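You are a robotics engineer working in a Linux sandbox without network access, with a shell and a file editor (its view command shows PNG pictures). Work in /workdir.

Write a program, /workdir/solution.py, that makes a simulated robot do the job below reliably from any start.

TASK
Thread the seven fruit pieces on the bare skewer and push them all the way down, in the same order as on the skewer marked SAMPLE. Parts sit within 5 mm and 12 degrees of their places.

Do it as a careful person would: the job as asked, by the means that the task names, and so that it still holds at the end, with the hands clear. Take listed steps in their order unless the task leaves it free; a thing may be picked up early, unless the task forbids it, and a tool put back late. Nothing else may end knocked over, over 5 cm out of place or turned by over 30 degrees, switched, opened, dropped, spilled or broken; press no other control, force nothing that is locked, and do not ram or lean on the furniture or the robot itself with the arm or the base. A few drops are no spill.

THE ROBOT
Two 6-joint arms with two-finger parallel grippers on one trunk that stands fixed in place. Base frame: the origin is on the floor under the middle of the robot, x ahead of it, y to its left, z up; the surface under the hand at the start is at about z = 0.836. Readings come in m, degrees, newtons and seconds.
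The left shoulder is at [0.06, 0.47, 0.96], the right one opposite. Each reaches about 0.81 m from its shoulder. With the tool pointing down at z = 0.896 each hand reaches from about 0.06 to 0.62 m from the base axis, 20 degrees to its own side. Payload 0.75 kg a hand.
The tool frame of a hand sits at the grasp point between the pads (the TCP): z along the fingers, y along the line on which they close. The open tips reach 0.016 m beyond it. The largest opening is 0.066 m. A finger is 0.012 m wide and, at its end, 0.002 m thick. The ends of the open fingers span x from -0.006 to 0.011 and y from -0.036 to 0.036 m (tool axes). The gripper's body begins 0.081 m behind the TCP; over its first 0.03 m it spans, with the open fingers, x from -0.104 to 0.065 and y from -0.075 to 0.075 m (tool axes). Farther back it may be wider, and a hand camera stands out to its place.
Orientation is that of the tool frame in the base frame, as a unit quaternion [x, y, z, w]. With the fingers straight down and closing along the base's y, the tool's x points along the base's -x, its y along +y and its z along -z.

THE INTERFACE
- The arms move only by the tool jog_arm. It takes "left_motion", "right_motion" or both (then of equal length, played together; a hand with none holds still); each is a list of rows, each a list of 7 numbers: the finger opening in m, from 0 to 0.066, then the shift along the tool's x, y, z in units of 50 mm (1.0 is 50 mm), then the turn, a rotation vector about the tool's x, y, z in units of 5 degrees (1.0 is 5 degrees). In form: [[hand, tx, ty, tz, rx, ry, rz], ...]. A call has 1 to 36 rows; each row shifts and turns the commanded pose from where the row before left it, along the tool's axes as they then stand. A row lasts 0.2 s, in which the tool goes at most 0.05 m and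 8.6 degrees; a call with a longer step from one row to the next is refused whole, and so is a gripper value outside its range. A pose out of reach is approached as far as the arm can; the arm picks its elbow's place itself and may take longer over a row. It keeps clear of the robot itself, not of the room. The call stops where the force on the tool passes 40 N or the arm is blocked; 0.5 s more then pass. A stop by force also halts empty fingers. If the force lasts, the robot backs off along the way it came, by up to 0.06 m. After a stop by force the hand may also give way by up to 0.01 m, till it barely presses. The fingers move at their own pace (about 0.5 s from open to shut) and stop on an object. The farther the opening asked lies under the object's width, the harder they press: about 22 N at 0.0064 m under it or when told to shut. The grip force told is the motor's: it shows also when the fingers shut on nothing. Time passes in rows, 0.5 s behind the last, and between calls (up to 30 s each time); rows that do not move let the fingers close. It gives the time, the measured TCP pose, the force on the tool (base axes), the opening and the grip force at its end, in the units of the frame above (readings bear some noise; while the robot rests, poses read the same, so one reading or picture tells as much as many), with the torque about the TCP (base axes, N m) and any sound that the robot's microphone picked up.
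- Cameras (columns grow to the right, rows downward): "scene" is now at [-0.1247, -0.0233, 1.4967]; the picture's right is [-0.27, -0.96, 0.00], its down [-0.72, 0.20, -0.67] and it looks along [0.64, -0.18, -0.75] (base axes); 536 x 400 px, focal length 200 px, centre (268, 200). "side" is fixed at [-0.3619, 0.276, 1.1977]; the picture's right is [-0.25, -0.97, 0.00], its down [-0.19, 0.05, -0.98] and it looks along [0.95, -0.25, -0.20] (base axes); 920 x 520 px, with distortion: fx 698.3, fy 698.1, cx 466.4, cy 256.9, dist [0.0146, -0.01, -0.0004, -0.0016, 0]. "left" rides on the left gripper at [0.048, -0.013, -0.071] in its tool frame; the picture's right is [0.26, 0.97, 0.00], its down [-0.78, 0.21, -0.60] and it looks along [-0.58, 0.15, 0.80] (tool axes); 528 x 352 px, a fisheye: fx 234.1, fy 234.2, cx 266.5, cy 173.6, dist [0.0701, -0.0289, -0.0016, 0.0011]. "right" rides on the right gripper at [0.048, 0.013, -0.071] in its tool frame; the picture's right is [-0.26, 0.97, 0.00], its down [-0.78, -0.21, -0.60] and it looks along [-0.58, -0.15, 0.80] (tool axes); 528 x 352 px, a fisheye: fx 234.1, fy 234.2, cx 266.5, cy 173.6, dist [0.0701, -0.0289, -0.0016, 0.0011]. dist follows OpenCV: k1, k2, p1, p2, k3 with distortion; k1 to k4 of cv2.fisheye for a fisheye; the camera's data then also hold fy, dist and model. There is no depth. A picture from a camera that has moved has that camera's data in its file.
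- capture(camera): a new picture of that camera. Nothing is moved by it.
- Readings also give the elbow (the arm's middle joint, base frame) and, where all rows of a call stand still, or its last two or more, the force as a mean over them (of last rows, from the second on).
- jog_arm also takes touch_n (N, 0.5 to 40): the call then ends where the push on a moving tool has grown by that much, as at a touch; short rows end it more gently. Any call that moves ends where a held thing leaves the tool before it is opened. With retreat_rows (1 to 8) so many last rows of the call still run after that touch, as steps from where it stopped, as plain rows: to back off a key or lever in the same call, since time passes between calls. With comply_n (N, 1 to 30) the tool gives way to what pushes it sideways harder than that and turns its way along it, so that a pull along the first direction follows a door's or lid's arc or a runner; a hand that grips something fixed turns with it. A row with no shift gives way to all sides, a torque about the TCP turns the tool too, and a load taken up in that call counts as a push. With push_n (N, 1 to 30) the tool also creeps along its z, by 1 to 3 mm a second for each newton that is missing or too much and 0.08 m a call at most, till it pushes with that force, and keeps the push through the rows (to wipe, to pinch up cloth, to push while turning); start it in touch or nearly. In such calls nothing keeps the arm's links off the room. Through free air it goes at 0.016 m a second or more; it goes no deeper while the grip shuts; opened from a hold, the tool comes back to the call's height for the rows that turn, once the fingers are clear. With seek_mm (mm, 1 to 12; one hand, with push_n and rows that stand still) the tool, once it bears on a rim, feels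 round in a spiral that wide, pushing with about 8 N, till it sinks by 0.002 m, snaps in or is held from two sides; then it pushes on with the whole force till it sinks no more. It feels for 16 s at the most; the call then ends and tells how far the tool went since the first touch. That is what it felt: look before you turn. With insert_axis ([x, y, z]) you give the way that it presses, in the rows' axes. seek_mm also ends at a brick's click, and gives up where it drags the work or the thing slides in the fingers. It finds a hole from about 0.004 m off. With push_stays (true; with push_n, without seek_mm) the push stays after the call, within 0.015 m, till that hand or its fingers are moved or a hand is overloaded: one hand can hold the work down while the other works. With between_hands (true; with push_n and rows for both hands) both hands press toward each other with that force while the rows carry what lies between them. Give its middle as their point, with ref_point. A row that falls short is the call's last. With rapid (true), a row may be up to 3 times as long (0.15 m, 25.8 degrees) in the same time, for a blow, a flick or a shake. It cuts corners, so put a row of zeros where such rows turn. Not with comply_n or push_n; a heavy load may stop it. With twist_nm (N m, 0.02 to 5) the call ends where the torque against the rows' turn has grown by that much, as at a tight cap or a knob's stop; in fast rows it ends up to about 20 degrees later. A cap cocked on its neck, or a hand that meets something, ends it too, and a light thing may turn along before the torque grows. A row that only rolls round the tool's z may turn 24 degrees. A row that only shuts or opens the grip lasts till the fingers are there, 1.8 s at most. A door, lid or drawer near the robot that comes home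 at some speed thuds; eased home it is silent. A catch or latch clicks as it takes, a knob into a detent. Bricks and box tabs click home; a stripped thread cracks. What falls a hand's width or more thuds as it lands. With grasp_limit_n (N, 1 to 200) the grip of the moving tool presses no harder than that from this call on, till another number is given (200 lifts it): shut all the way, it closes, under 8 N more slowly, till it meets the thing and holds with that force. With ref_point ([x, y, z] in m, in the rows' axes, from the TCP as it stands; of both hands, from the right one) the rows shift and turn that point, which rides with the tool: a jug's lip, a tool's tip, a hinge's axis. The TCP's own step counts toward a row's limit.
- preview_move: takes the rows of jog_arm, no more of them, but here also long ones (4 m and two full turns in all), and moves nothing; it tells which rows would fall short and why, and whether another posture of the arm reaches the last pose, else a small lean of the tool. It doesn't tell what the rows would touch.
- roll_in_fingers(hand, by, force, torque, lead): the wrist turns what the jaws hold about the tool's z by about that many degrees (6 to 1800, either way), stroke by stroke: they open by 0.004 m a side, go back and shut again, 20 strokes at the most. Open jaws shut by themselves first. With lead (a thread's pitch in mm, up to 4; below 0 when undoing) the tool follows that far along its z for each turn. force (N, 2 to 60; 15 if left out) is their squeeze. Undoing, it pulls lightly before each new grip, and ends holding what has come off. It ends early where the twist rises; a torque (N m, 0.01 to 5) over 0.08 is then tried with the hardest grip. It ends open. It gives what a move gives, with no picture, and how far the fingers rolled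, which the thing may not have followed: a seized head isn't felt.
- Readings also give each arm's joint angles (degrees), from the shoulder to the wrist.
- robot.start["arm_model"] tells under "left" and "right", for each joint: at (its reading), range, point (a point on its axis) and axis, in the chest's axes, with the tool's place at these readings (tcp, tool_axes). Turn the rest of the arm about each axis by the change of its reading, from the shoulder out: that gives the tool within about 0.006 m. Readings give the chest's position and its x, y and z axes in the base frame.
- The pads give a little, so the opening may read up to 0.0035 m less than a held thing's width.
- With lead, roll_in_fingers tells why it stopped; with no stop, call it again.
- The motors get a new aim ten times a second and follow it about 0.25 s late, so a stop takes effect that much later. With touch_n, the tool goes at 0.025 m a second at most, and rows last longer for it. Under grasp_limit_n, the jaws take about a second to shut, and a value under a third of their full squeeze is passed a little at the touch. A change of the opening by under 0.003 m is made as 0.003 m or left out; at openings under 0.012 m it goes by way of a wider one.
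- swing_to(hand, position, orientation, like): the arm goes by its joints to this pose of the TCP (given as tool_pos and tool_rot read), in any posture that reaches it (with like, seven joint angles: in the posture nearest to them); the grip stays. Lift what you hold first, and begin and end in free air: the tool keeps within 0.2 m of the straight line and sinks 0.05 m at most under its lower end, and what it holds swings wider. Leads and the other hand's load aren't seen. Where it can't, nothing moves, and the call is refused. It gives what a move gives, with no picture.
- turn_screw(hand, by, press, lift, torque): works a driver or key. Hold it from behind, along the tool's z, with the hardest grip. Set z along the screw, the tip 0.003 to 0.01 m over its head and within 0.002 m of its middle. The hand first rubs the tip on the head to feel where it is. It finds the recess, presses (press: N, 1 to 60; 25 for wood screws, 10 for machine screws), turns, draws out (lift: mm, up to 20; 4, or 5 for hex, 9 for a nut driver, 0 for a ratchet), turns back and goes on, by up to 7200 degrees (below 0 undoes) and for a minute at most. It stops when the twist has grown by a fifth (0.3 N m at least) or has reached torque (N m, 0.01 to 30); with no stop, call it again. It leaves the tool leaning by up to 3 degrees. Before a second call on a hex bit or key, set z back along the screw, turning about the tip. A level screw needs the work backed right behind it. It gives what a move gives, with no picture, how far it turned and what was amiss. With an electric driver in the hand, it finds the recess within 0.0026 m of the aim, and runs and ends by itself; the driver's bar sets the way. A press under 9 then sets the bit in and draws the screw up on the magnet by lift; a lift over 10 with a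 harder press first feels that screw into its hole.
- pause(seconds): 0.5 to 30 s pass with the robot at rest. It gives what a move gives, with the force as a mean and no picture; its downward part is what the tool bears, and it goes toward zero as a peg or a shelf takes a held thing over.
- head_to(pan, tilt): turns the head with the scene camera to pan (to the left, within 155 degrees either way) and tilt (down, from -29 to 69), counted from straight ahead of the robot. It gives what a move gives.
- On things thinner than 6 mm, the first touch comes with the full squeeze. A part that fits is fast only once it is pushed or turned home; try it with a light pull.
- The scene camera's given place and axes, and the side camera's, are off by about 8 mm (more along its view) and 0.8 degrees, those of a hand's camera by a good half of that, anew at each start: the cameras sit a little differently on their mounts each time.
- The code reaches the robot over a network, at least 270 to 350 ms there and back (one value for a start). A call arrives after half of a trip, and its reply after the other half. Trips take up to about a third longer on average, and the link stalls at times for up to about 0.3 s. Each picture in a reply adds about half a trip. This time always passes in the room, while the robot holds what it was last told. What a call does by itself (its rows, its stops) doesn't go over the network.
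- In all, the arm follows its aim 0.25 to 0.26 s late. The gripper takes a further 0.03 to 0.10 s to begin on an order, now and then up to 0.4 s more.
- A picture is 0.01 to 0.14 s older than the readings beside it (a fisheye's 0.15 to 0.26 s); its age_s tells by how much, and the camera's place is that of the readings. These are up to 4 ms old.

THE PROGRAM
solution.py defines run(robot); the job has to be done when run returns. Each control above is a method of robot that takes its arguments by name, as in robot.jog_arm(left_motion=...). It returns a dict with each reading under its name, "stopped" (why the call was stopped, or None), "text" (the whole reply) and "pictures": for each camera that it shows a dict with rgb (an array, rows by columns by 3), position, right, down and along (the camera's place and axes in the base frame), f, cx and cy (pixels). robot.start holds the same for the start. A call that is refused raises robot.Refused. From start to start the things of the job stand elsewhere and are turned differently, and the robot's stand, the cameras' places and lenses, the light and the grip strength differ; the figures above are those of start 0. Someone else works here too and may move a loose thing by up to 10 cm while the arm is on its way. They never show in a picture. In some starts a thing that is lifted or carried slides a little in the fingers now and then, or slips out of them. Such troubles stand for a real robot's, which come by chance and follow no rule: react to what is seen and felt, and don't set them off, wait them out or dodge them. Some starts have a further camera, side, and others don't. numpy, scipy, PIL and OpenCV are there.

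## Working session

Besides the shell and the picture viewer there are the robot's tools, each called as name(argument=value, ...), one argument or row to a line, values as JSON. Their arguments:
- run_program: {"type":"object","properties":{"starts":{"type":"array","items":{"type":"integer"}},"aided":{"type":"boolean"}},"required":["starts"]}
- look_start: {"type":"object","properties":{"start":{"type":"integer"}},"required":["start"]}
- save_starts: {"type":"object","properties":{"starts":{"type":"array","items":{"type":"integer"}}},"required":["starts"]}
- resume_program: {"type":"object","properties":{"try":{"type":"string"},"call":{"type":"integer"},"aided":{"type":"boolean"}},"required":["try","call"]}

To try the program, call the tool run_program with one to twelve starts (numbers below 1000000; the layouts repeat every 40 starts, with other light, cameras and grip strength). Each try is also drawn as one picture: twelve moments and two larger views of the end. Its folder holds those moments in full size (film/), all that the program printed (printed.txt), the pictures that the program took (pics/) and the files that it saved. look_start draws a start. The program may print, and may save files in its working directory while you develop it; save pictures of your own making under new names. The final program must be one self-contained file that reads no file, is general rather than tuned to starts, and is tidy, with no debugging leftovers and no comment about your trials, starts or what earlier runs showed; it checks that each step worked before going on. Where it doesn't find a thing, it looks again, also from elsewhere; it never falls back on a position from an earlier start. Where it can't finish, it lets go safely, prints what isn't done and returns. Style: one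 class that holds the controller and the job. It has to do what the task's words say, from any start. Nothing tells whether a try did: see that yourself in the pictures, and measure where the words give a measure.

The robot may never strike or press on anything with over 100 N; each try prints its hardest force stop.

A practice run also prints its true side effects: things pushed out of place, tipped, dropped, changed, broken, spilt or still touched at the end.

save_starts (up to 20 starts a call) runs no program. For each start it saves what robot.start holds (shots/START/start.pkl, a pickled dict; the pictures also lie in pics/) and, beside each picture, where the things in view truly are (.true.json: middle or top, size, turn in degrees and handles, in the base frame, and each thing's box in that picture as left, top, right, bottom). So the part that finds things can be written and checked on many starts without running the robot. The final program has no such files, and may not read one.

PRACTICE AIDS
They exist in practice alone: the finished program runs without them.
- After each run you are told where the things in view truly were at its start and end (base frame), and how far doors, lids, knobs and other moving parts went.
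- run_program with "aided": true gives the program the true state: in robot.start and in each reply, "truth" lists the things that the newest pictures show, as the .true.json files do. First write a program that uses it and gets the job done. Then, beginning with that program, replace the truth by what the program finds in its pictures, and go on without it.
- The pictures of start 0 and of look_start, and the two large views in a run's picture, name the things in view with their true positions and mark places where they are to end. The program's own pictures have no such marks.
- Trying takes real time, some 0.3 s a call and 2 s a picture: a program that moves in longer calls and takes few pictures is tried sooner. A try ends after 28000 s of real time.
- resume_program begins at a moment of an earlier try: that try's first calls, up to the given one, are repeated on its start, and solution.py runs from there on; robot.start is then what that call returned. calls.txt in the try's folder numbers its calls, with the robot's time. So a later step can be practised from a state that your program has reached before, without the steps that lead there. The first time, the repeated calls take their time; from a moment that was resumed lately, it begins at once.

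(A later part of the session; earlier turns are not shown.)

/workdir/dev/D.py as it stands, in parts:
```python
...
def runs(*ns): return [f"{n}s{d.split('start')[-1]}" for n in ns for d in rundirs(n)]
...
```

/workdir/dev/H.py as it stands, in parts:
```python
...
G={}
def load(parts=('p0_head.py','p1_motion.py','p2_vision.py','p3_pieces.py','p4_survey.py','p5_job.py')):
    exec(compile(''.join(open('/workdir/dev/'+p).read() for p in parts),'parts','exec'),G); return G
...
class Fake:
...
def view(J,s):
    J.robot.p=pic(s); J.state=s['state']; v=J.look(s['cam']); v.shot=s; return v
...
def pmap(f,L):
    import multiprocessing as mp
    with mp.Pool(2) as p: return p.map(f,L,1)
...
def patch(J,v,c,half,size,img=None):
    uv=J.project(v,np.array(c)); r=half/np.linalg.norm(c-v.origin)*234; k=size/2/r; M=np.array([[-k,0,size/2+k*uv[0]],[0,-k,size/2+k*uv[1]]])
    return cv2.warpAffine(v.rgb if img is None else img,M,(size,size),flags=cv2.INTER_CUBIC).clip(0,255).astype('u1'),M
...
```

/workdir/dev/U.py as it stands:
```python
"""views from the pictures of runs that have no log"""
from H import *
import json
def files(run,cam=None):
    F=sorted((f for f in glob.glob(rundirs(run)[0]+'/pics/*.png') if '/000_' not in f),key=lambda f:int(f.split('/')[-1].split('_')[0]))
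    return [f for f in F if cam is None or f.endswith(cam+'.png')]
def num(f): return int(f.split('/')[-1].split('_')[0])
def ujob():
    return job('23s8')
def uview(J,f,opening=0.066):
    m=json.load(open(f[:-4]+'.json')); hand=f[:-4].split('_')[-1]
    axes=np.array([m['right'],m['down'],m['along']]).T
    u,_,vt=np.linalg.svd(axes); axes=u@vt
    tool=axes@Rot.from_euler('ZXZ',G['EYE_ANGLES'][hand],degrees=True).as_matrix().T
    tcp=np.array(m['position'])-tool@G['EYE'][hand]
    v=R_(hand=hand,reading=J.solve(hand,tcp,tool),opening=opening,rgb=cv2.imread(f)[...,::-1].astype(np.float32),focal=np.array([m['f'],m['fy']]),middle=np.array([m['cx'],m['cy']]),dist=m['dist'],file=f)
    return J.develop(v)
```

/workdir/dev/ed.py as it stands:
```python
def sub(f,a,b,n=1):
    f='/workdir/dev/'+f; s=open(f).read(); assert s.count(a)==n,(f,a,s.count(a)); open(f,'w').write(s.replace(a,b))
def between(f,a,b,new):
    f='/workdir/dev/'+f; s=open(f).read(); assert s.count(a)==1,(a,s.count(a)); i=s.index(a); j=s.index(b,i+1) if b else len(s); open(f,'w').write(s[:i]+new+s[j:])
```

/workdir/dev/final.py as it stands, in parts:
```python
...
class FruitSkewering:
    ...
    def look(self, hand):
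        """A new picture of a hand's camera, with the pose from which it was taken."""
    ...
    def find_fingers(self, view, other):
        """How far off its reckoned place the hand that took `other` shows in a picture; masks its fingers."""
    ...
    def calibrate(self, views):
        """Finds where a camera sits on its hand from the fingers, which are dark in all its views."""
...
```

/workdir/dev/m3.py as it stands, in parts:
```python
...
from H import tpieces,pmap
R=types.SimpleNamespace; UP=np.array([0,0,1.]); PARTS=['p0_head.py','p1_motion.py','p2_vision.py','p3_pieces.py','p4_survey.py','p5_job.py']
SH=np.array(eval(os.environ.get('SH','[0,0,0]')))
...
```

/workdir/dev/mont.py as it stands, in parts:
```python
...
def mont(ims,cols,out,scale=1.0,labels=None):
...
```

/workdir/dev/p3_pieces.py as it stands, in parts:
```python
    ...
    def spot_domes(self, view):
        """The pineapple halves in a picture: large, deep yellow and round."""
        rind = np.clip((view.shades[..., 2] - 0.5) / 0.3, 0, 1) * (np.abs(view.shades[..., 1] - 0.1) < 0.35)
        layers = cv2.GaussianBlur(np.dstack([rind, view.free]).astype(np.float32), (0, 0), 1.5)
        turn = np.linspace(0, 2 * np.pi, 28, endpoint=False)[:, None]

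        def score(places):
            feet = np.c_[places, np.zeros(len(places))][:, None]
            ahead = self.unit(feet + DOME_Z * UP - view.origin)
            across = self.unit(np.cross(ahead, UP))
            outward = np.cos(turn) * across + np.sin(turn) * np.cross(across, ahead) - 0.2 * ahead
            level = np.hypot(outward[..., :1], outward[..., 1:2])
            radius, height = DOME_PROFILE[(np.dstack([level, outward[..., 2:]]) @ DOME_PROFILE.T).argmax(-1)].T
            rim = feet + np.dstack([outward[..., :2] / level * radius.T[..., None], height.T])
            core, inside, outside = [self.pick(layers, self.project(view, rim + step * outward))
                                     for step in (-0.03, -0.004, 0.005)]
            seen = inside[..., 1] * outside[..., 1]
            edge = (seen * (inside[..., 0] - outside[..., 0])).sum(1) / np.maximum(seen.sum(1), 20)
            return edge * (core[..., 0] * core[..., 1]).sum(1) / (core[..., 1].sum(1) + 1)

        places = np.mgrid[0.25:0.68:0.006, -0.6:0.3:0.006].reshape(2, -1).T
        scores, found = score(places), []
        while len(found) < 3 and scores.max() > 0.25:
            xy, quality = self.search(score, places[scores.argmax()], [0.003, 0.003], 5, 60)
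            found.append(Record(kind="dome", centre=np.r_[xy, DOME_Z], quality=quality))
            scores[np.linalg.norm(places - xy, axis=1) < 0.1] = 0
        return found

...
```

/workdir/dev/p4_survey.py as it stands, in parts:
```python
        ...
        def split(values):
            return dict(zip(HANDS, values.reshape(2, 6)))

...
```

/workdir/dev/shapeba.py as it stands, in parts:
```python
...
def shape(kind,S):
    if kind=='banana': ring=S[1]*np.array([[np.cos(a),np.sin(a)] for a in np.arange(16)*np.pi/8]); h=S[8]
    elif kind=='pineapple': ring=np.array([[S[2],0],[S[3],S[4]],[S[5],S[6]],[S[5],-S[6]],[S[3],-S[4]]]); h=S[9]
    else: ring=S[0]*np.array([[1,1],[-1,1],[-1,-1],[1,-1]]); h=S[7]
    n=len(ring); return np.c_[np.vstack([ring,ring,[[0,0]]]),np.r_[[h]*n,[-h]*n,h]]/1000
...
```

View /workdir/v.png

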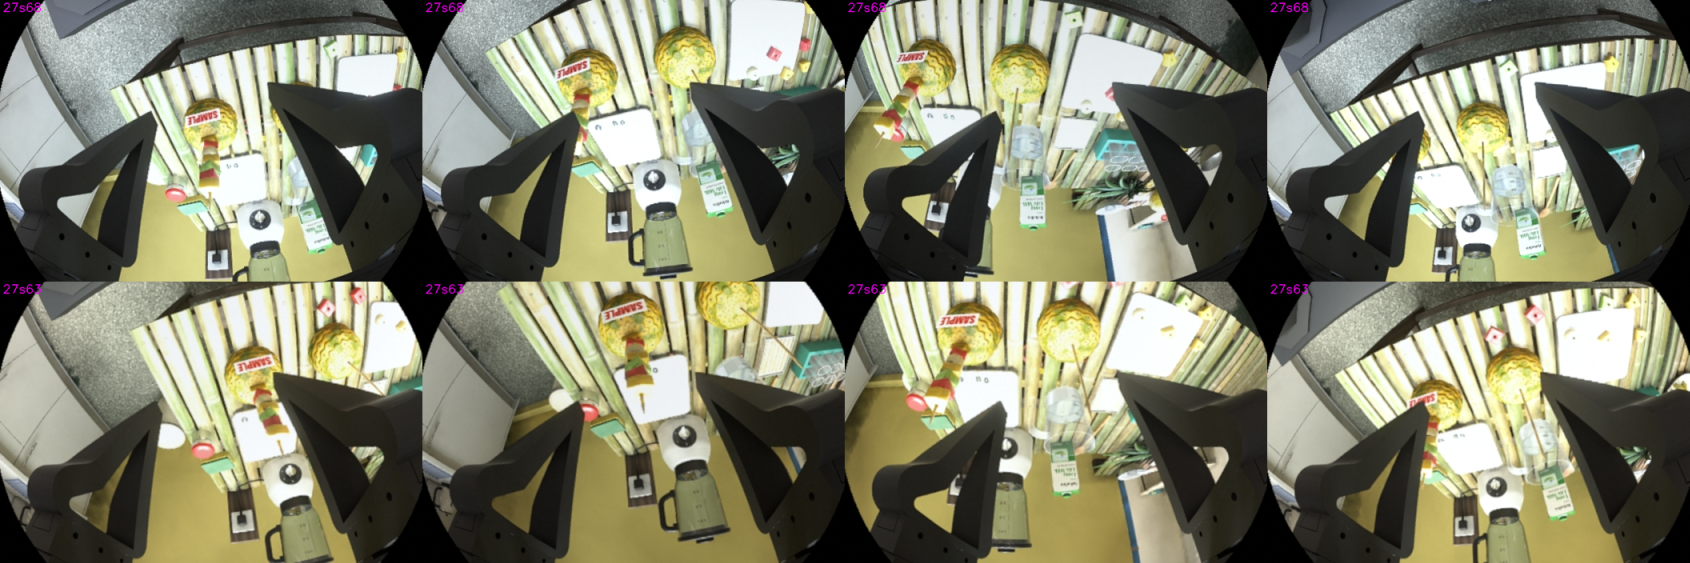

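save_starts(
  starts=[1000,1001,1002,1003,1004,1005,1006,1007,1008,1009,1010,1011,1012,1013,1014,1015,1016,1017,1018,1019],
)

```text
shots/1000: start.pkl, pics/000_scene.true.json, pics/000_right.true.json, pics/000_left.true.json, pics/000_side.true.json
shots/1001: start.pkl, pics/000_scene.true.json, pics/000_right.true.json, pics/000_left.true.json, pics/000_side.true.json
shots/1002: start.pkl, pics/000_scene.true.json, pics/000_right.true.json, pics/000_left.true.json, pics/000_side.true.json
shots/1003: start.pkl, pics/000_scene.true.json, pics/000_right.true.json, pics/000_left.true.json, pics/000_side.true.json
shots/1004: start.pkl, pics/000_scene.true.json, pics/000_right.true.json, pics/000_left.true.json, pics/000_side.true.json
shots/1005: start.pkl, pics/000_scene.true.json, pics/000_right.true.json, pics/000_left.true.json, pics/000_side.true.json
shots/1006: start.pkl, pics/000_scene.true.json, pics/000_right.true.json, pics/000_left.true.json, pics/000_side.true.json
shots/1007: start.pkl, pics/000_scene.true.json, pics/000_right.true.json, pics/000_left.true.json, pics/000_side.true.json
shots/1008: start.pkl, pics/000_scene.true.json, pics/000_right.true.json, pics/000_left.true.json, pics/000_side.true.json
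shots/1009: start.pkl, pics/000_scene.true.json, pics/000_right.true.json, pics/000_left.true.json, pics/000_side.true.json
shots/1010: start.pkl, pics/000_scene.true.json, pics/000_right.true.json, pics/000_left.true.json, pics/000_side.true.json
shots/1011: start.pkl, pics/000_scene.true.json, pics/000_right.true.json, pics/000_left.true.json, pics/000_side.true.json
shots/1012: start.pkl, pics/000_scene.true.json, pics/000_right.true.json, pics/000_left.true.json, pics/000_side.true.json
shots/1013: start.pkl, pics/000_scene.true.json, pics/000_right.true.json, pics/000_left.true.json, pics/000_side.true.json
shots/1014: start.pkl, pics/000_scene.true.json, pics/000_right.true.json, pics/000_left.true.json, pics/000_side.true.json
shots/1015: start.pkl, pics/000_scene.true.json, pics/000_right.true.json, pics/000_left.true.json, pics/000_side.true.json
shots/1016: start.pkl, pics/000_scene.true.json, pics/000_right.true.json, pics/000_left.true.json, pics/000_side.true.json
shots/1017: start.pkl, pics/000_scene.true.json, pics/000_right.true.json, pics/000_left.true.json, pics/000_side.true.json
shots/1018: start.pkl, pics/000_scene.true.json, pics/000_right.true.json, pics/000_left.true.json, pics/000_side.true.json
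shots/1019: start.pkl, pics/000_scene.true.json, pics/000_right.true.json, pics/000_left.true.json, pics/000_side.true.json
```

```bash
cd /workdir; ls shots | tr '\n' ' '; ls shots/1000 shots/1000/pics; head -c 900 shots/1000/pics/000_right.true.json
```

```text
0 1 10 1000 1001 1002 1003 1004 1005 1006 1007 1008 1009 1010 1011 1012 1013 1014 1015 1016 1017 1018 1019 11 12 13 14 15 16 17 18 19 2 20 21 22 23 24 25 26 27 28 29 3 30 31 32 33 34 35 36 37 38 39 4 5 6 7 8 9 shots/1000:
pics
start.pkl

shots/1000/pics:
000_left.json
000_left.png
000_left.true.json
000_right.json
000_right.png
000_right.true.json
000_scene.json
000_scene.png
000_scene.true.json
000_side.json
000_side.png
000_side.true.json
{"time_s": 0.0, "things": [{"name": "pineapple half with the bare skewer", "centre": [0.48, -0.226, 0.955], "size": [0.122, 0.122, 0.23], "yaw": 108.0, "tilt": 0, "foot_top_z": [0.84, 1.07], "box": [251, 132, 323, 291]}, {"name": "pineapple wedge", "centre": [0.527, 0.177, 0.85], "size": [0.032, 0.034, 0.019], "yaw": 52.0, "tilt": 0, "foot_top_z": [0.84, 0.859]}, {"name": "watermelon cube", "centre": [0.446, 0.051, 0.858], "size": [0.027, 0.027, 0.019], "yaw": 103.0, "tilt": 0, "foot_top_z": [0.848, 0.867], "box": [434, 113, 455, 134]}, {"name": "banana slice", "centre": [0.54, -0.009, 0.858], "size": [0.03, 0.03, 0.019], "yaw": -104.0, "tilt": 0, "foot_top_z": [0.848, 0.867]}, {"name": "pineapple wedge", "centre": [0.541, 0.04, 0.858], "size": [0.032, 0.034, 0.019], "yaw": 95.0, "tilt": 0, "foot_top_z": [0.848, 0.867]}, {"name": "honeydew cube", "centre": [0.41, 0.161, 0.85], "size": [0
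```

save_starts(
  starts=[1020,1021,1022,1023,1024,1025,1026,1027,1028,1029,1030,1031,1032,1033,1034,1035,1036,1037,1038,1039],
)

```text
shots/1020: start.pkl, pics/000_scene.true.json, pics/000_right.true.json, pics/000_left.true.json, pics/000_side.true.json
shots/1021: start.pkl, pics/000_scene.true.json, pics/000_right.true.json, pics/000_left.true.json, pics/000_side.true.json
shots/1022: start.pkl, pics/000_scene.true.json, pics/000_right.true.json, pics/000_left.true.json, pics/000_side.true.json
shots/1023: start.pkl, pics/000_scene.true.json, pics/000_right.true.json, pics/000_left.true.json, pics/000_side.true.json
shots/1024: start.pkl, pics/000_scene.true.json, pics/000_right.true.json, pics/000_left.true.json, pics/000_side.true.json
shots/1025: start.pkl, pics/000_scene.true.json, pics/000_right.true.json, pics/000_left.true.json, pics/000_side.true.json
shots/1026: start.pkl, pics/000_scene.true.json, pics/000_right.true.json, pics/000_left.true.json, pics/000_side.true.json
shots/1027: start.pkl, pics/000_scene.true.json, pics/000_right.true.json, pics/000_left.true.json, pics/000_side.true.json
shots/1028: start.pkl, pics/000_scene.true.json, pics/000_right.true.json, pics/000_left.true.json, pics/000_side.true.json
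shots/1029: start.pkl, pics/000_scene.true.json, pics/000_right.true.json, pics/000_left.true.json, pics/000_side.true.json
shots/1030: start.pkl, pics/000_scene.true.json, pics/000_right.true.json, pics/000_left.true.json, pics/000_side.true.json
shots/1031: start.pkl, pics/000_scene.true.json, pics/000_right.true.json, pics/000_left.true.json, pics/000_side.true.json
shots/1032: start.pkl, pics/000_scene.true.json, pics/000_right.true.json, pics/000_left.true.json, pics/000_side.true.json
shots/1033: start.pkl, pics/000_scene.true.json, pics/000_right.true.json, pics/000_left.true.json, pics/000_side.true.json
shots/1034: start.pkl, pics/000_scene.true.json, pics/000_right.true.json, pics/000_left.true.json, pics/000_side.true.json
shots/1035: start.pkl, pics/000_scene.true.json, pics/000_right.true.json, pics/000_left.true.json, pics/000_side.true.json
shots/1036: start.pkl, pics/000_scene.true.json, pics/000_right.true.json, pics/000_left.true.json, pics/000_side.true.json
shots/1037: start.pkl, pics/000_scene.true.json, pics/000_right.true.json, pics/000_left.true.json, pics/000_side.true.json
shots/1038: start.pkl, pics/000_scene.true.json, pics/000_right.true.json, pics/000_left.true.json, pics/000_side.true.json
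shots/1039: start.pkl, pics/000_scene.true.json, pics/000_right.true.json, pics/000_left.true.json, pics/000_side.true.json
```

save_starts(
  starts=[63,66,68,76,1040,1041,1042,1043,1044,1045,1046,1047,1048,1049,1050,1051,1052,1053,1054,1055],
)

```text
shots/63: start.pkl, pics/000_scene.true.json, pics/000_right.true.json, pics/000_left.true.json, pics/000_side.true.json
shots/66: start.pkl, pics/000_scene.true.json, pics/000_right.true.json, pics/000_left.true.json, pics/000_side.true.json
shots/68: start.pkl, pics/000_scene.true.json, pics/000_right.true.json, pics/000_left.true.json, pics/000_side.true.json
shots/76: start.pkl, pics/000_scene.true.json, pics/000_right.true.json, pics/000_left.true.json, pics/000_side.true.json
shots/1040: start.pkl, pics/000_scene.true.json, pics/000_right.true.json, pics/000_left.true.json, pics/000_side.true.json
shots/1041: start.pkl, pics/000_scene.true.json, pics/000_right.true.json, pics/000_left.true.json, pics/000_side.true.json
shots/1042: start.pkl, pics/000_scene.true.json, pics/000_right.true.json, pics/000_left.true.json, pics/000_side.true.json
shots/1043: start.pkl, pics/000_scene.true.json, pics/000_right.true.json, pics/000_left.true.json, pics/000_side.true.json
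shots/1044: start.pkl, pics/000_scene.true.json, pics/000_right.true.json, pics/000_left.true.json, pics/000_side.true.json
shots/1045: start.pkl, pics/000_scene.true.json, pics/000_right.true.json, pics/000_left.true.json, pics/000_side.true.json
shots/1046: start.pkl, pics/000_scene.true.json, pics/000_right.true.json, pics/000_left.true.json, pics/000_side.true.json
shots/1047: start.pkl, pics/000_scene.true.json, pics/000_right.true.json, pics/000_left.true.json, pics/000_side.true.json
shots/1048: start.pkl, pics/000_scene.true.json, pics/000_right.true.json, pics/000_left.true.json, pics/000_side.true.json
shots/1049: start.pkl, pics/000_scene.true.json, pics/000_right.true.json, pics/000_left.true.json, pics/000_side.true.json
shots/1050: start.pkl, pics/000_scene.true.json, pics/000_right.true.json, pics/000_left.true.json, pics/000_side.true.json
shots/1051: start.pkl, pics/000_scene.true.json, pics/000_right.true.json, pics/000_left.true.json, pics/000_side.true.json
shots/1052: start.pkl, pics/000_scene.true.json, pics/000_right.true.json, pics/000_left.true.json, pics/000_side.true.json
shots/1053: start.pkl, pics/000_scene.true.json, pics/000_right.true.json, pics/000_left.true.json, pics/000_side.true.json
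shots/1054: start.pkl, pics/000_scene.true.json, pics/000_right.true.json, pics/000_left.true.json, pics/000_side.true.json
shots/1055: start.pkl, pics/000_scene.true.json, pics/000_right.true.json, pics/000_left.true.json, pics/000_side.true.json
```

```bash
cd /workdir/dev; cat > t_l.py <<'EOF'
from H import *
import os
rows=[]
for s in sorted(map(int,os.listdir('/workdir/shots'))):
    st=pickle.load(open(f'/workdir/shots/{s}/start.pkl','rb'))
    for c in ('right','left'):
        im=st['pictures'][c]['rgb'].astype(float)
        fin=im[250:300,430:470] if c=='right' else im[250:300,60:100]
        rr=np.hypot(*(np.indices(im.shape[:2])-np.array([173.6,266.5])[:,None,None]))<250
        rows.append((s,c,np.median(fin),np.percentile(im[rr].mean(1),[10,50,90]),(im[rr].max(1)>250).mean(),im[rr].mean()))
rows.sort(key=lambda r:r[4])
pickle.dump(rows,open('lights.pkl','wb'))
print(len(rows))
for r in rows[::12]+rows[-12:]: print(r[0],r[1],r[2],r[3].round(),round(r[4],2),round(r[5]))
print([(r[0],r[1],i) for i,r in enumerate(rows) if r[0] in (63,66,68,76)])
EOF
python3 t_l.py
```

```text
200
2 right 26.0 [ 31.  85. 173.] 0.0 97
1031 left 22.0 [ 22.  60. 152.] 0.0 78
66 right 25.0 [ 33. 105. 200.] 0.0 112
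16 right 14.0 [ 26.  94. 179.] 0.0 98
1024 left 26.0 [ 29.  82. 192.] 0.0 99
1054 left 14.0 [ 24.  89. 206.] 0.01 99
1030 right 34.0 [ 32. 136. 232.] 0.03 126
1038 right 15.0 [ 25. 103. 176.] 0.04 101
1050 right 20.0 [ 28.  96. 180.] 0.05 102
1024 right 16.0 [ 28.  91. 187.] 0.06 101
0 right 20.0 [ 35. 115. 196.] 0.06 116
7 right 21.0 [ 35. 117. 213.] 0.07 119
1025 right 18.0 [ 32.  97. 204.] 0.07 111
6 left 38.0 [ 36. 106. 233.] 0.09 119
32 right 18.0 [ 30. 111. 242.] 0.1 123
1013 left 44.0 [ 40. 108. 236.] 0.12 122
1009 left 21.0 [ 33. 121. 253.] 0.19 133
6 right 21.0 [ 35. 146. 250.] 0.16 137
14 left 35.0 [ 37. 107. 241.] 0.16 122
19 left 46.0 [ 50. 109. 245.] 0.17 131
1011 right 41.0 [ 41. 127. 250.] 0.17 136
1009 left 21.0 [ 33. 121. 253.] 0.19 133
63 left 37.0 [ 36. 143. 253.] 0.2 141
1019 right 33.0 [ 48. 132. 246.] 0.2 140
34 left 37.0 [ 43. 110. 243.] 0.21 128
1010 left 52.0 [ 54. 119. 251.] 0.23 138
3 right 25.0 [ 42. 158. 244.] 0.25 145
23 right 44.0 [ 41. 138. 248.] 0.25 139
1034 left 48.0 [ 51. 128. 251.] 0.27 141
[(76, 'left', 4), (66, 'right', 24), (63, 'right', 30), (66, 'left', 31), (76, 'right', 43), (68, 'left', 135), (68, 'right', 139), (63, 'left', 193)]
```

```bash
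cd /workdir/dev; python3 - <<'EOF'
from U import *
ims=[];lab=[]
for f in ['/workdir/shots/63/pics/000_right.png','/workdir/shots/63/pics/000_left.png','/workdir/shots/1034/pics/000_left.png','/workdir/shots/1010/pics/000_left.png']:
    ims.append(cv2.imread(f)[...,::-1].copy()); lab.append(f[15:])
F=files('27s63'); L=files('27s63','left'); print(len(F),len(L),[num(f) for f in L][:60])
for f in [L[i] for i in (0,1,7,8,9,10,20,30)]:
    ims.append(cv2.imread(f)[...,::-1].copy()); lab.append(str(num(f)))
mont(ims,4,'/workdir/v.png',0.8,lab)
EOF
```

```text
489 185 [160, 162, 165, 167, 169, 172, 174, 181, 184, 186, 189, 213, 219, 222, 225, 228, 235, 240, 243, 246, 250, 254, 256, 285, 291, 296, 301, 307, 312, 338, 343, 349, 354, 359, 364, 387, 392, 395, 398, 404, 410, 416, 421, 442, 447, 454, 459, 465, 470, 473, 476, 497, 503, 506, 509, 512, 517, 522, 525, 531]
```

View /workdir/v.png

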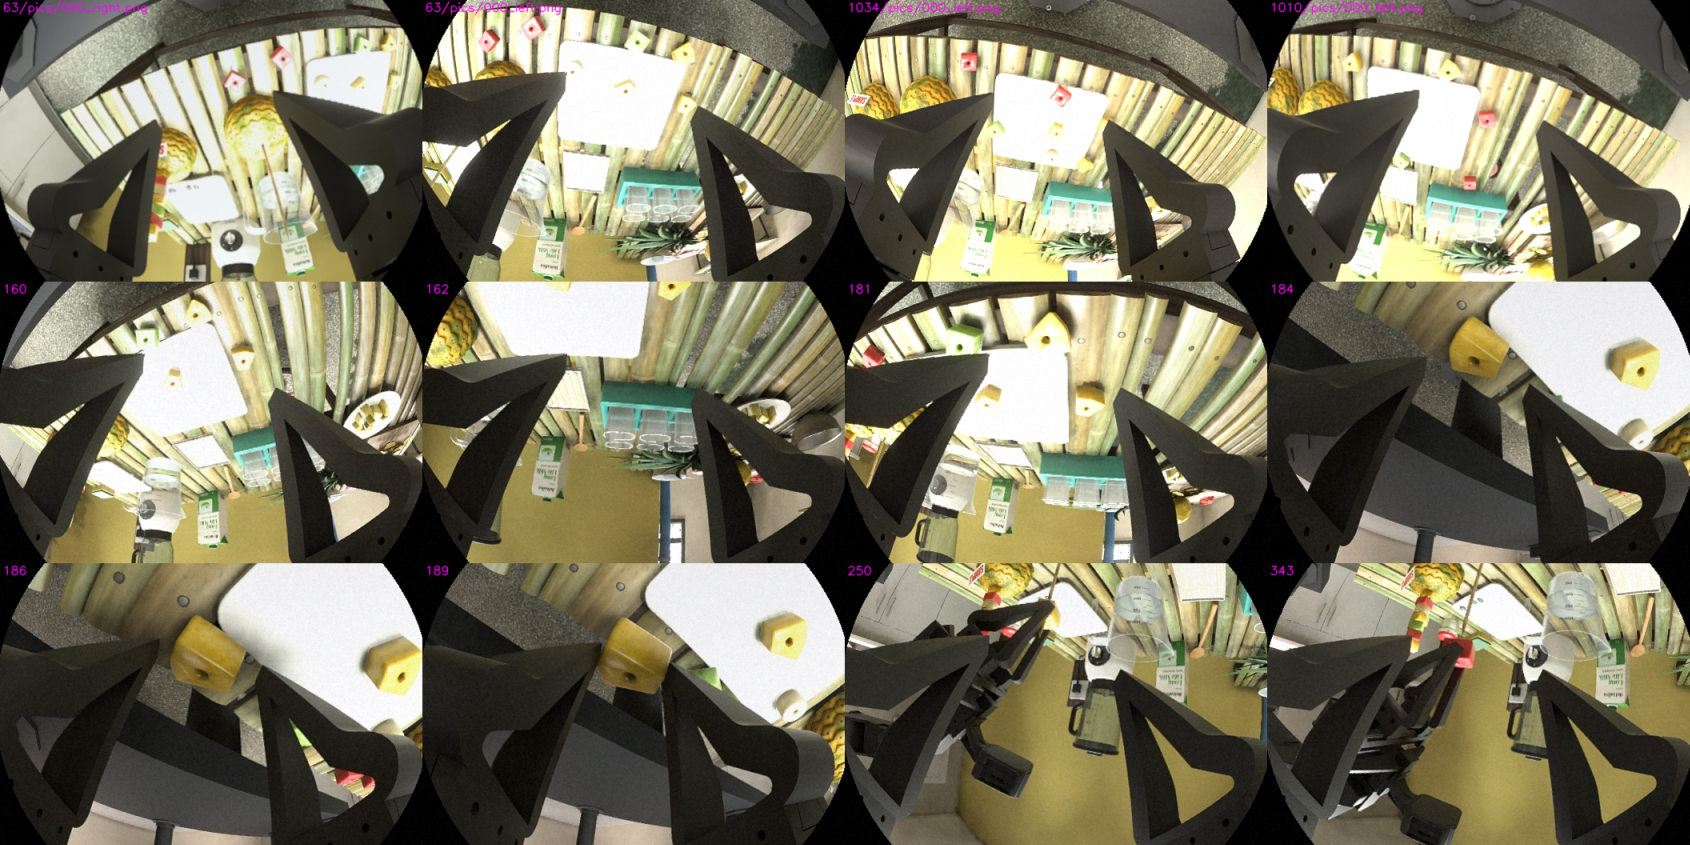

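```bash
cd /workdir/dev; python3 - <<'EOF'
from U import *
ims=[];lab=[]
F={num(f):f for f in files('27s63')}
N=sorted(F)
pairs=[(a,b) for a,b in zip(N,N[1:]) if b==a+1 and 'right' in F[a] and 'left' in F[b]]
print(pairs)
J=ujob()
for a,b in pairs[::max(1,len(pairs)//12)][:12]:
    r=uview(J,F[a],0.026); l=uview(J,F[b])
    im,M=patch(J,l,r.tcp,.06,380)
    ims.append(im); lab.append(str(b))
mont(ims,4,'/workdir/v.png',1,lab)
EOF
```

```text
[(218, 219), (221, 222), (224, 225), (227, 228), (239, 240), (242, 243), (245, 246), (249, 250), (290, 291), (300, 301), (311, 312), (342, 343), (353, 354), (363, 364), (391, 392), (394, 395), (397, 398), (409, 410), (420, 421), (446, 447), (458, 459), (469, 470), (472, 473), (475, 476), (502, 503), (505, 506), (508, 509), (511, 512), (521, 522), (524, 525), (535, 536), (538, 539), (541, 542), (567, 568), (577, 578), (580, 581), (583, 584), (626, 627), (629, 630), (632, 633), (635, 636), (638, 639), (641, 642), (644, 645), (673, 674), (684, 685), (696, 697), (726, 727), (729, 730), (732, 733), (735, 736), (738, 739), (741, 742), (752, 753), (763, 764), (766, 767), (792, 793), (804, 805), (815, 816), (845, 846), (856, 857), (859, 860), (862, 863), (865, 866), (868, 869), (878, 879), (904, 905), (934, 935), (945, 946), (956, 957), (983, 984), (986, 987), (997, 998), (1000, 1001), (1011, 1012), (1041, 1042), (1051, 1052), (1054, 1055), (1065, 1066), (1068, 1069), (1071, 1072), (1101, 1102), (1111, 1112), (1122, 1123), (1125, 1126), (1128, 1129), (1131, 1132), (1134, 1135), (1137, 1138), (1165, 1166), (1168, 1169), (1178, 1179), (1189, 1190), (1217, 1218), (1228, 1229), (1239, 1240), (1242, 1243), (1245, 1246), (1248, 1249), (1278, 1279), (1288, 1289), (1298, 1299), (1301, 1302), (1304, 1305), (1307, 1308), (1310, 1311), (1313, 1314)]
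```

View /workdir/v.png

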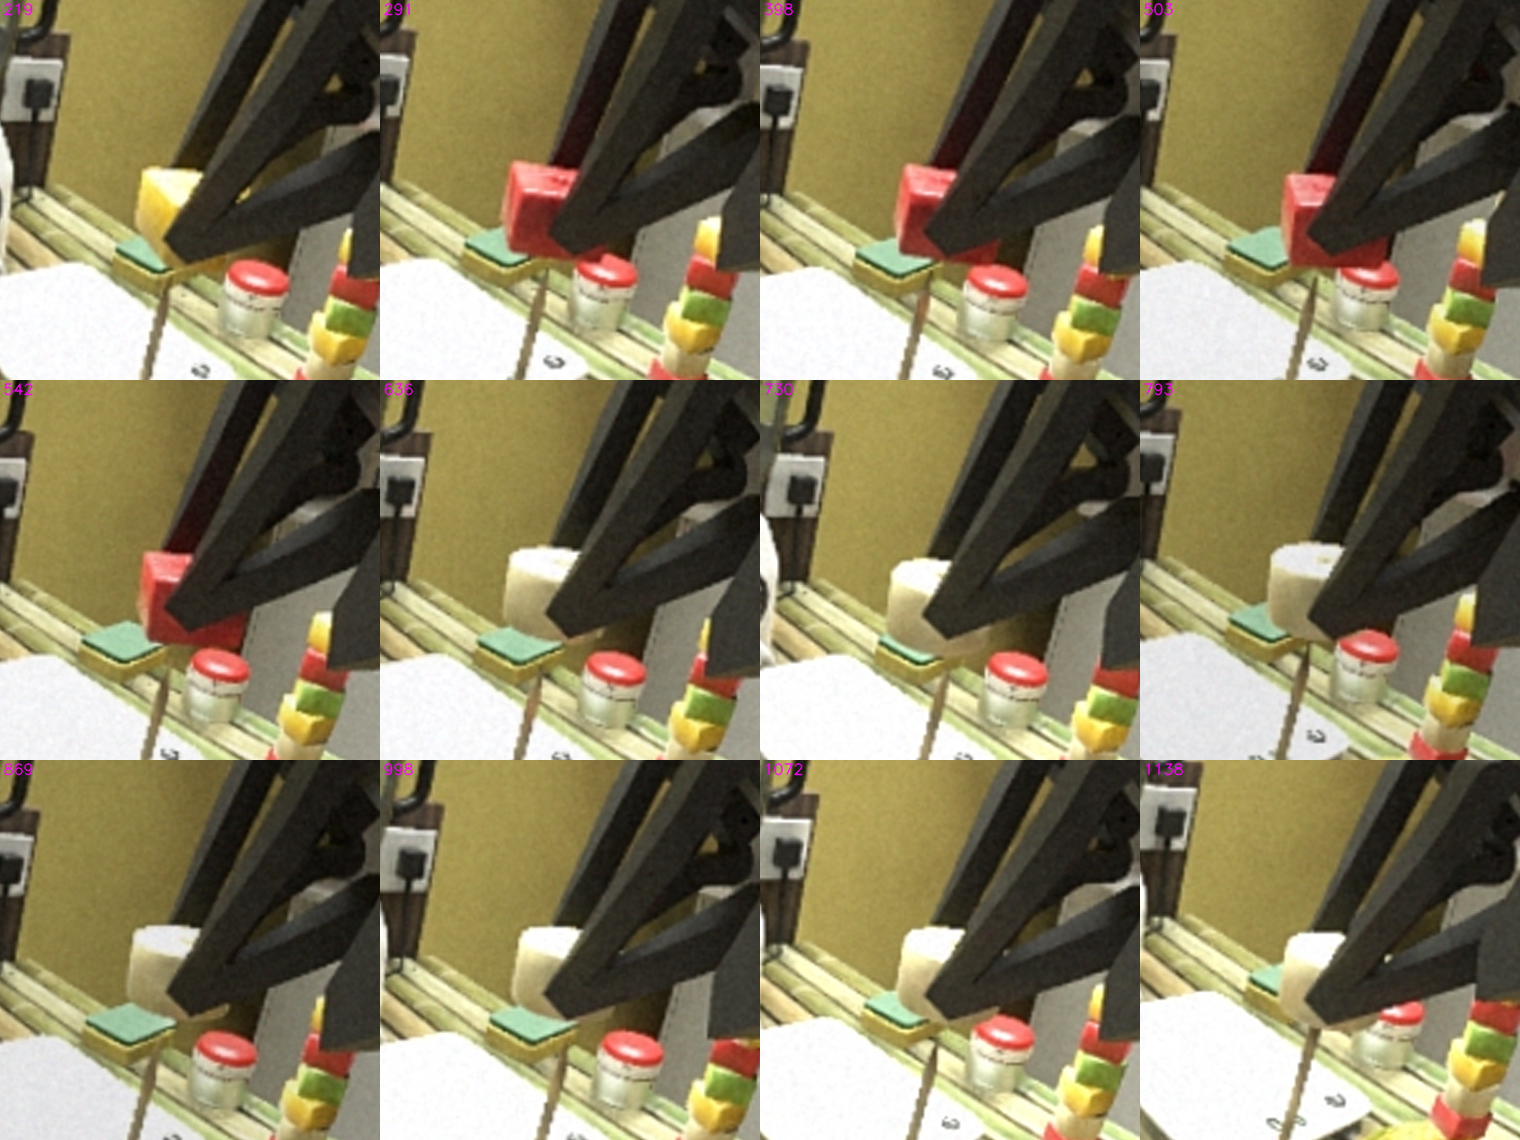

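```bash
cd /workdir/dev; cat > t_u2.py <<'EOF'
from U import *
ims=[];lab=[]
F={num(f):f for f in files('27s63')}
N=sorted(F)
pairs=[(a,b) for a,b in zip(N,N[1:]) if b==a+1 and 'right' in F[a] and 'left' in F[b]]
J=ujob()
J.calibrate([uview(J,f) for f in files('27s63','left')[:7]]); print(J.arm['left'].tint)
J.calibrate([uview(J,f) for f in files('27s63','right')[:4]]); print(J.arm['right'].tint)
for a,b in pairs[::max(1,len(pairs)//12)][:12]:
    r=uview(J,F[a],0.026); l=uview(J,F[b])
    dark=(l.rgb.max(2)<75)&(np.hypot(l.shades[...,1],l.shades[...,2])<.25)
    im,M=patch(J,l,r.tcp,.06,250,np.dstack([(l.rgb.max(2)<75)*255,dark*255,dark*255]).astype('f4'))
    try: s=J.find_fingers(l,r)*1000
    except Exception as e: s=None
    print(b,s)
    ims.append(im); lab.append(str(b))
mont(ims,6,'/workdir/v.png',1,lab)
EOF
python3 t_u2.py; cat t_t.py
```

```text
[ 0.    -0.005 -0.005]
[ 0.    -0.005  0.075]
219 [-3.024 -8.545 14.623]
291 None
398 None
503 None
542 None
636 None
730 [-0.567 -5.726 13.607]
793 None
869 None
998 [ 2.649 -1.305  8.502]
1072 None
1138 None
from H import *
O=pickle.load(open('wide.pkl','rb'))
def one(c):
    J,v=jview(c['r'],c['n']); p=c['right']['fit']
    other=R_(tcp=c['right']['tcp'],tool=c['right']['tool'],opening=v.shot['state']['right_grip_width'])
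    s,q=J.find_fingers(v,other)
    f=J.fit_near(v,p.kind,p.centre+s,p.axes,.002,.03); n=c['normals']
    def err(ce):
        ds=np.linalg.solve([x[:2] for x in n],[0,-n[1]@(ce-c['left'].centre)]); return (c['shift'][:2]+ds-c['true'])*1e3
    ray=J.unit(f.centre-v.origin); a=J.unit(np.cross(ray,[0,0,1])); b=np.cross(a,ray)
    return dict(c,q=q,f=f,s=s,e2=np.linalg.norm(err(p.centre+s)),e3=np.linalg.norm(err(f.centre)),dd=np.array([a,b])@(f.centre-p.centre-s)*1e3,v2=err(p.centre+s)@a[:2],v3=err(f.centre)@a[:2],v0=err(c['left'].centre)@a[:2])
if __name__=='__main__':
    O=pmap(one,O); pickle.dump(O,open('fing.pkl','wb'))
    for o in O:
        if max(o['e2'],o['e3'])>3.5 or o['q']<.5: print(o['r'],o['n'],o['left'].kind[:4],f"e{o['e0']:.1f} | fq{o['q']:.2f} e{o['e2']:.1f} | q{o['f'].quality:.2f} e{o['e3']:.1f}",o['dd'].round(1))
    for k in ('e0','e2','e3','q','v0','v2','v3'): print(k,np.percentile([o[k] for o in O],[0,5,50,95,100]))
    print(np.percentile([o['dd'] for o in O],[0,5,50,95,100],axis=0).T)
```

View /workdir/v.png

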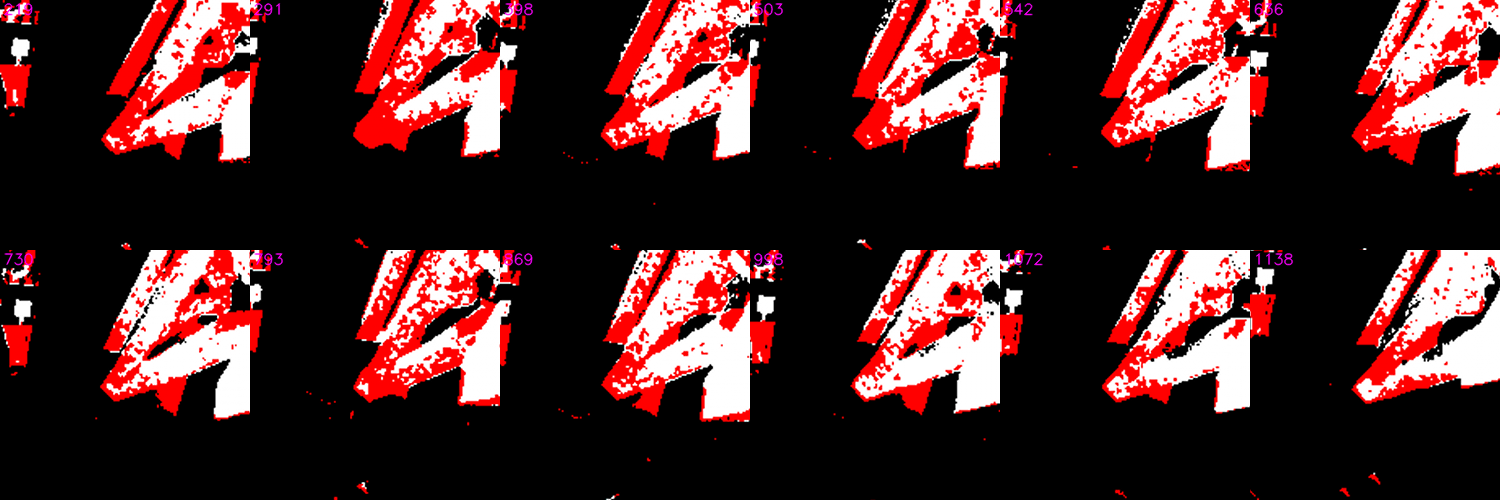

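```bash
cd /workdir/dev; cat > t_l2.py <<'EOF'
from U import *
import os
def sview(s,c):
    st=pickle.load(open(f'/workdir/shots/{s}/start.pkl','rb')); J=G['FruitSkewering'](Fake(st)); J.robot.p=st['pictures'][c]
    for a in J.arm.values(): a.goal=np.zeros(6)
    v=J.look(c); T=json.load(open(f'/workdir/shots/{s}/pics/000_{c}.true.json'))['things']
    return J,v,T
if __name__=='__main__':
  rows=[]
  for s in sorted(map(int,os.listdir('/workdir/shots'))):
    J,v,T=sview(s,'right')
    for t in T:
        if 'bare' in t['name'] and 'box' in t:
            l,tp,r,b=t['box']; w=r-l
            if tp<3 or l<3 or w<40: continue
            cx,cy=(l+r)//2,tp+w//2
            rr=np.hypot(*(np.indices(v.free.shape)-np.array([cy,cx])[:,None,None]))
            m=(rr<w*.33)&(v.free>0); o=(rr>w*.62)&(rr<w*.9)&(v.free>0)&(v.shades[...,0]>4)
            if m.sum()<400: continue
            rows.append((s,np.median(v.shades[m],0),np.median(v.shades[o],0),v.rgb.max(),v.rgb[cy-w:cy+w,cx-w:cx+w] if cy>w else v.rgb[0:2*w,cx-w:cx+w]))
  rows.sort(key=lambda r:r[1][2]); print(len(rows))
  for r in rows[:14]+rows[14::8]: print(r[0],r[1],r[2],r[3])
  R=rows[:16]+rows[-8:]
  mont([cv2.resize(r[4],(180,180)).astype('u1') for r in R],8,'/workdir/v.png',1,[str(r[0]) for r in R])
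EOF
python3 t_l2.py
```

```text
100
63 [ 5.366 -0.008  0.36 ] [ 5.419 -0.006  0.149] 255.0
68 [ 5.355 -0.019  0.361] [ 5.466 -0.025  0.088] 255.0
32 [5.26  0.007 0.498] [ 5.362 -0.009  0.165] 255.0
1011 [5.304 0.014 0.503] [5.462 0.01  0.141] 255.0
6 [5.245 0.001 0.551] [ 5.366 -0.027  0.159] 255.0
1030 [5.213 0.043 0.562] [5.311 0.007 0.173] 255.0
38 [5.089 0.025 0.572] [ 5.179 -0.054  0.135] 255.0
1009 [5.179 0.032 0.59 ] [5.296 0.016 0.218] 255.0
1016 [5.225 0.03  0.622] [5.351 0.004 0.213] 255.0
66 [5.028 0.104 0.64 ] [5.135 0.041 0.218] 254.0
13 [5.11  0.077 0.647] [5.253 0.018 0.219] 255.0
1029 [5.138 0.034 0.648] [5.274 0.002 0.252] 255.0
1028 [5.097 0.029 0.659] [5.285 0.009 0.26 ] 255.0
23 [5.216 0.017 0.675] [5.351 0.035 0.333] 255.0
1032 [5.048 0.045 0.676] [ 5.247 -0.006  0.226] 255.0
1005 [5.036 0.091 0.73 ] [5.166 0.043 0.331] 252.0
1046 [5.032 0.128 0.771] [5.142 0.031 0.292] 255.0
8 [5.032 0.109 0.797] [5.117 0.035 0.33 ] 255.0
1052 [4.931 0.135 0.805] [5.072 0.014 0.254] 255.0
1006 [4.719 0.125 0.823] [4.79  0.025 0.287] 229.0
21 [4.751 0.138 0.833] [4.975 0.051 0.254] 255.0
1002 [4.925 0.15  0.847] [5.133 0.036 0.324] 255.0
33 [4.991 0.141 0.864] [5.077 0.062 0.323] 255.0
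1010 [4.986 0.19  0.887] [5.035 0.091 0.323] 255.0
1042 [4.805 0.175 0.915] [4.964 0.056 0.35 ] 255.0
```

View /workdir/v.png

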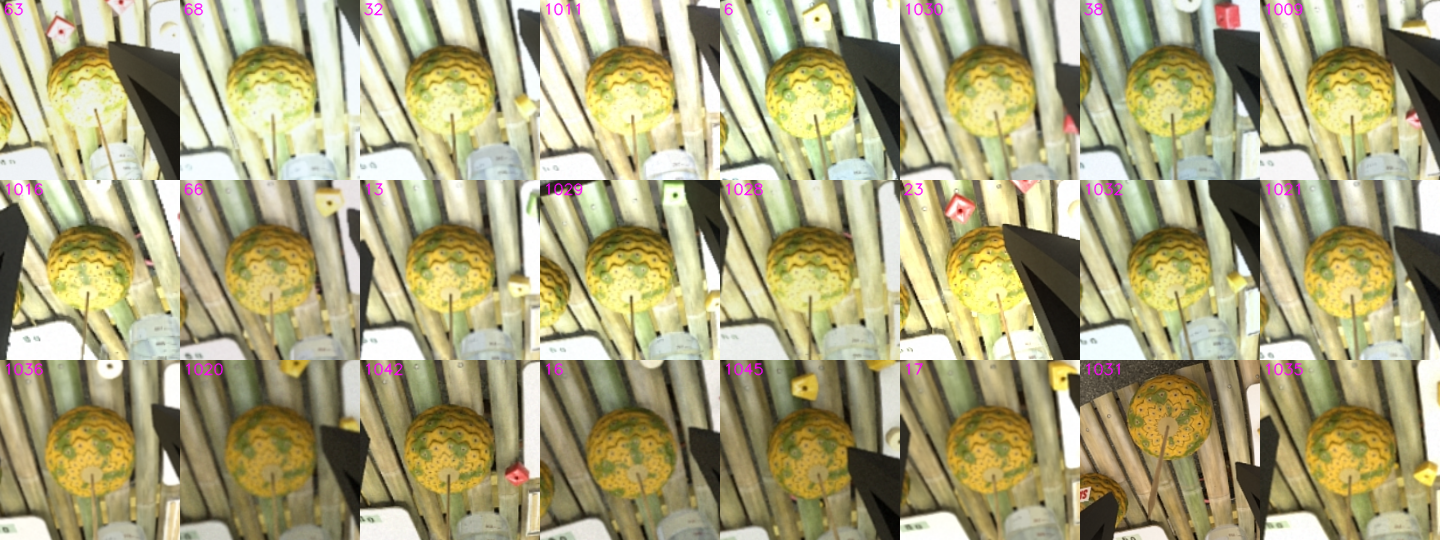

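```bash
cd /workdir/dev; cat > t_d2.py <<'EOF'
from U import *
import os
def truth_domes(r):
    s=int(r.split('s')[1])%40
    out={}
    for c in ('scene','side','right'):
        f=f'/workdir/shots/{s}/pics/000_{c}.true.json'
        if os.path.exists(f):
            for t in json.load(open(f))['things']:
                if 'skewer' in t['name']: out[t['name']]=np.array(t['centre'][:2])
    return list(out.values())
def one(r):
    J=ujob(); R=files(r,'right'); V=[uview(J,f) for f in R[:4]]
    try: J.calibrate(V)
    except Exception as e: return r,None
    T=truth_domes(r); best=np.zeros((2,4)); false=[]
    for i,v in enumerate(V):
        for d in J.spot_domes(v):
            g=[np.linalg.norm(d.centre[:2]-t) for t in T]
            if min(g)<.07: best[np.argmin(g),i]=d.quality
            else: false.append((d.centre[:2].round(2),round(float(d.quality),2)))
    return r,(np.sort(best,1)[:,::-1][:,:2].ravel().round(2),false)
if __name__=='__main__':
    O=pmap(one,runs(22,23,27)); 
    for r,o in sorted(O,key=lambda o:o[1][0][[0,2]].min() if o[1] else 0)[:int(sys.argv[1])]: print(r,o)
    print('false',[(r,o[1]) for r,o in O if o and o[1]])
    print(np.percentile([o[0] for r,o in O if o],[0,10,50],axis=0))
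EOF
python3 t_d2.py 8
python3 - <<'EOF'
from ed import *
sub('p3_pieces.py','''        rind = np.clip((view.shades[..., 2] - 0.5) / 0.3, 0, 1) * (np.abs(view.shades[..., 1] - 0.1) < 0.35)
''','''        light, red, yellow = view.shades.transpose(2, 0, 1)
        rind = np.clip(2 * yellow / np.interp(light, [4.8, 5.45], [0.64, 0.2]) - 1.5, 0, 1) * (np.abs(red - 0.1) < 0.35)
''')
EOF
python3 t_d2.py 8
```

```text
27s63 (array([0., 0., 0., 0.]), [])
27s68 (array([0.3, 0. , 0. , 0. ]), [])
22s35 (array([0.51, 0.47, 0.36, 0.34]), [])
27s64 (array([0.74, 0.71, 0.36, 0.34]), [])
22s38 (array([0.45, 0.44, 0.37, 0.36]), [])
23s6 (array([0.68, 0.35, 0.39, 0.34]), [])
27s73 (array([0.57, 0.52, 0.39, 0.32]), [])
22s20 (array([0.66, 0.46, 0.4 , 0.37]), [])
false []
[[0.    0.    0.    0.   ]
 [0.47  0.392 0.364 0.33 ]
 [0.62  0.58  0.45  0.39 ]]
27s64 (array([0.83, 0.77, 0.34, 0.33]), [])
27s73 (array([0.75, 0.66, 0.42, 0.35]), [])
23s6 (array([0.82, 0.76, 0.44, 0.43]), [])
22s9 (array([0.72, 0.69, 0.45, 0.38]), [])
23s10 (array([0.76, 0.7 , 0.46, 0.4 ]), [])
23s17 (array([0.78, 0.77, 0.46, 0.45]), [])
23s21 (array([0.72, 0.71, 0.46, 0.46]), [])
23s4 (array([0.76, 0.71, 0.46, 0.45]), [])
false []
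[[0.71  0.6   0.34  0.33 ]
 [0.734 0.69  0.454 0.408]
 [0.79  0.77  0.51  0.45 ]]
```

```bash
cd /workdir/dev; cp p3_pieces.py /tmp/p3.bak; sed -i 's/while len(found) < 3 and scores.max() > 0.25/while len(found) < 3 and scores.max() > 0.06/' p3_pieces.py; python3 t_d2.py 3 | cut -c1-1500
python3 - <<'EOF'
from U import *
ims=[];lab=[]
for r in ('27s64','27s73'):
    J=ujob(); V=[uview(J,f) for f in files(r,'right')[:4]]
    J.calibrate(V)
    for v in V:
        light, red, yellow = v.shades.transpose(2, 0, 1)
        rind = np.clip(2 * yellow / np.interp(light, [4.8, 5.45], [0.64, 0.2]) - 1.5, 0, 1) * (np.abs(red - 0.1) < 0.35)
        im=v.rgb.copy(); im[...,2]=np.maximum(im[...,2],rind*255)
        ims.append(im.astype('u1')); lab.append(r)
mont(ims,4,'/workdir/v.png',0.7,lab)
EOF
cp /tmp/p3.bak p3_pieces.py
```

```text
27s64 (array([0.83, 0.77, 0.34, 0.33]), [(array([ 0.64, -0.4 ]), 0.07), (array([ 0.62, -0.43]), 0.08), (array([ 0.55, -0.44]), 0.12)])
27s73 (array([0.75, 0.66, 0.42, 0.35]), [(array([ 0.68, -0.63]), 0.17)])
23s6 (array([0.82, 0.76, 0.44, 0.43]), [(array([ 0.61, -0.47]), 0.09), (array([ 0.55, -0.45]), 0.12)])
false [('22s1', [(array([ 0.65, -0.41]), 0.22), (array([ 0.68, -0.52]), 0.18)]), ('22s11', [(array([ 0.44, -0.59]), 0.07), (array([ 0.52, -0.57]), 0.14)]), ('22s13', [(array([ 0.63, -0.63]), 0.09), (array([ 0.47, -0.5 ]), 0.1), (array([ 0.46, -0.43]), 0.13)]), ('22s18', [(array([ 0.68, -0.51]), 0.11), (array([ 0.63, -0.28]), 0.1)]), ('22s2', [(array([ 0.58, -0.52]), 0.17), (array([ 0.57, -0.55]), 0.15), (array([ 0.46, -0.54]), 0.08), (array([ 0.46, -0.45]), 0.11)]), ('22s20', [(array([ 0.53, -0.54]), 0.07), (array([ 0.47, -0.49]), 0.1)]), ('22s29', [(array([ 0.66, -0.39]), 0.13), (array([ 0.7, -0.5]), 0.1)]), ('22s3', [(array([ 0.55, -0.18]), 0.11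), (array([ 0.62, -0.6 ]), 0.12), (array([ 0.6 , -0.55]), 0.1), (array([0.47, 0.18]), 0.09)]), ('22s35', [(array([ 0.63, -0.61]), 0.07)]), ('22s38', [(array([ 0.46, -0.5 ]), 0.1)]), ('22s5', [(array([ 0.54, -0.37]), 0.08), (array([ 0.56, -0.47]), 0.13), (array([ 0.57, -0.57]), 0.17)]), ('22s9', [(array([ 0.57, -0.34]), 0.07), (array([ 0.58, -0.43]), 0.15), (array([ 0.54, -0.53]), 0.13)]), ('23s10', [(array([ 0.62, -0.55]), 0.19), (array([ 0.61, -0.61]), 0.24), (array([ 0.51, -0.57]), 0.08)]), ('23s11', [(array([ 0.44, -0.59]), 0.07), (array([ 0.52, -0.56]), 0.13)]), ('23s12', [(array([ 0.66, -0.36]), 0.07), (array([ 0.62, -0.44]), 0.15), (array([ 0.65, -0.54]), 0.1)]), ('23s13', [(array([ 0.43, -0.43]), 0.12), (array([ 0.46, -0.43]), 0.12)]), ('23s14', [(array([ 0.65, -0.57]), 0.18), (array([ 0.64, -0.59]), 0.11), (array([ 0.67, -0.5
[[0.71  0.6   0.34  0.33 ]
 [0.734 0.69  0.454 0.408]
 [0.79  0.77  0.51  0.45 ]]
```

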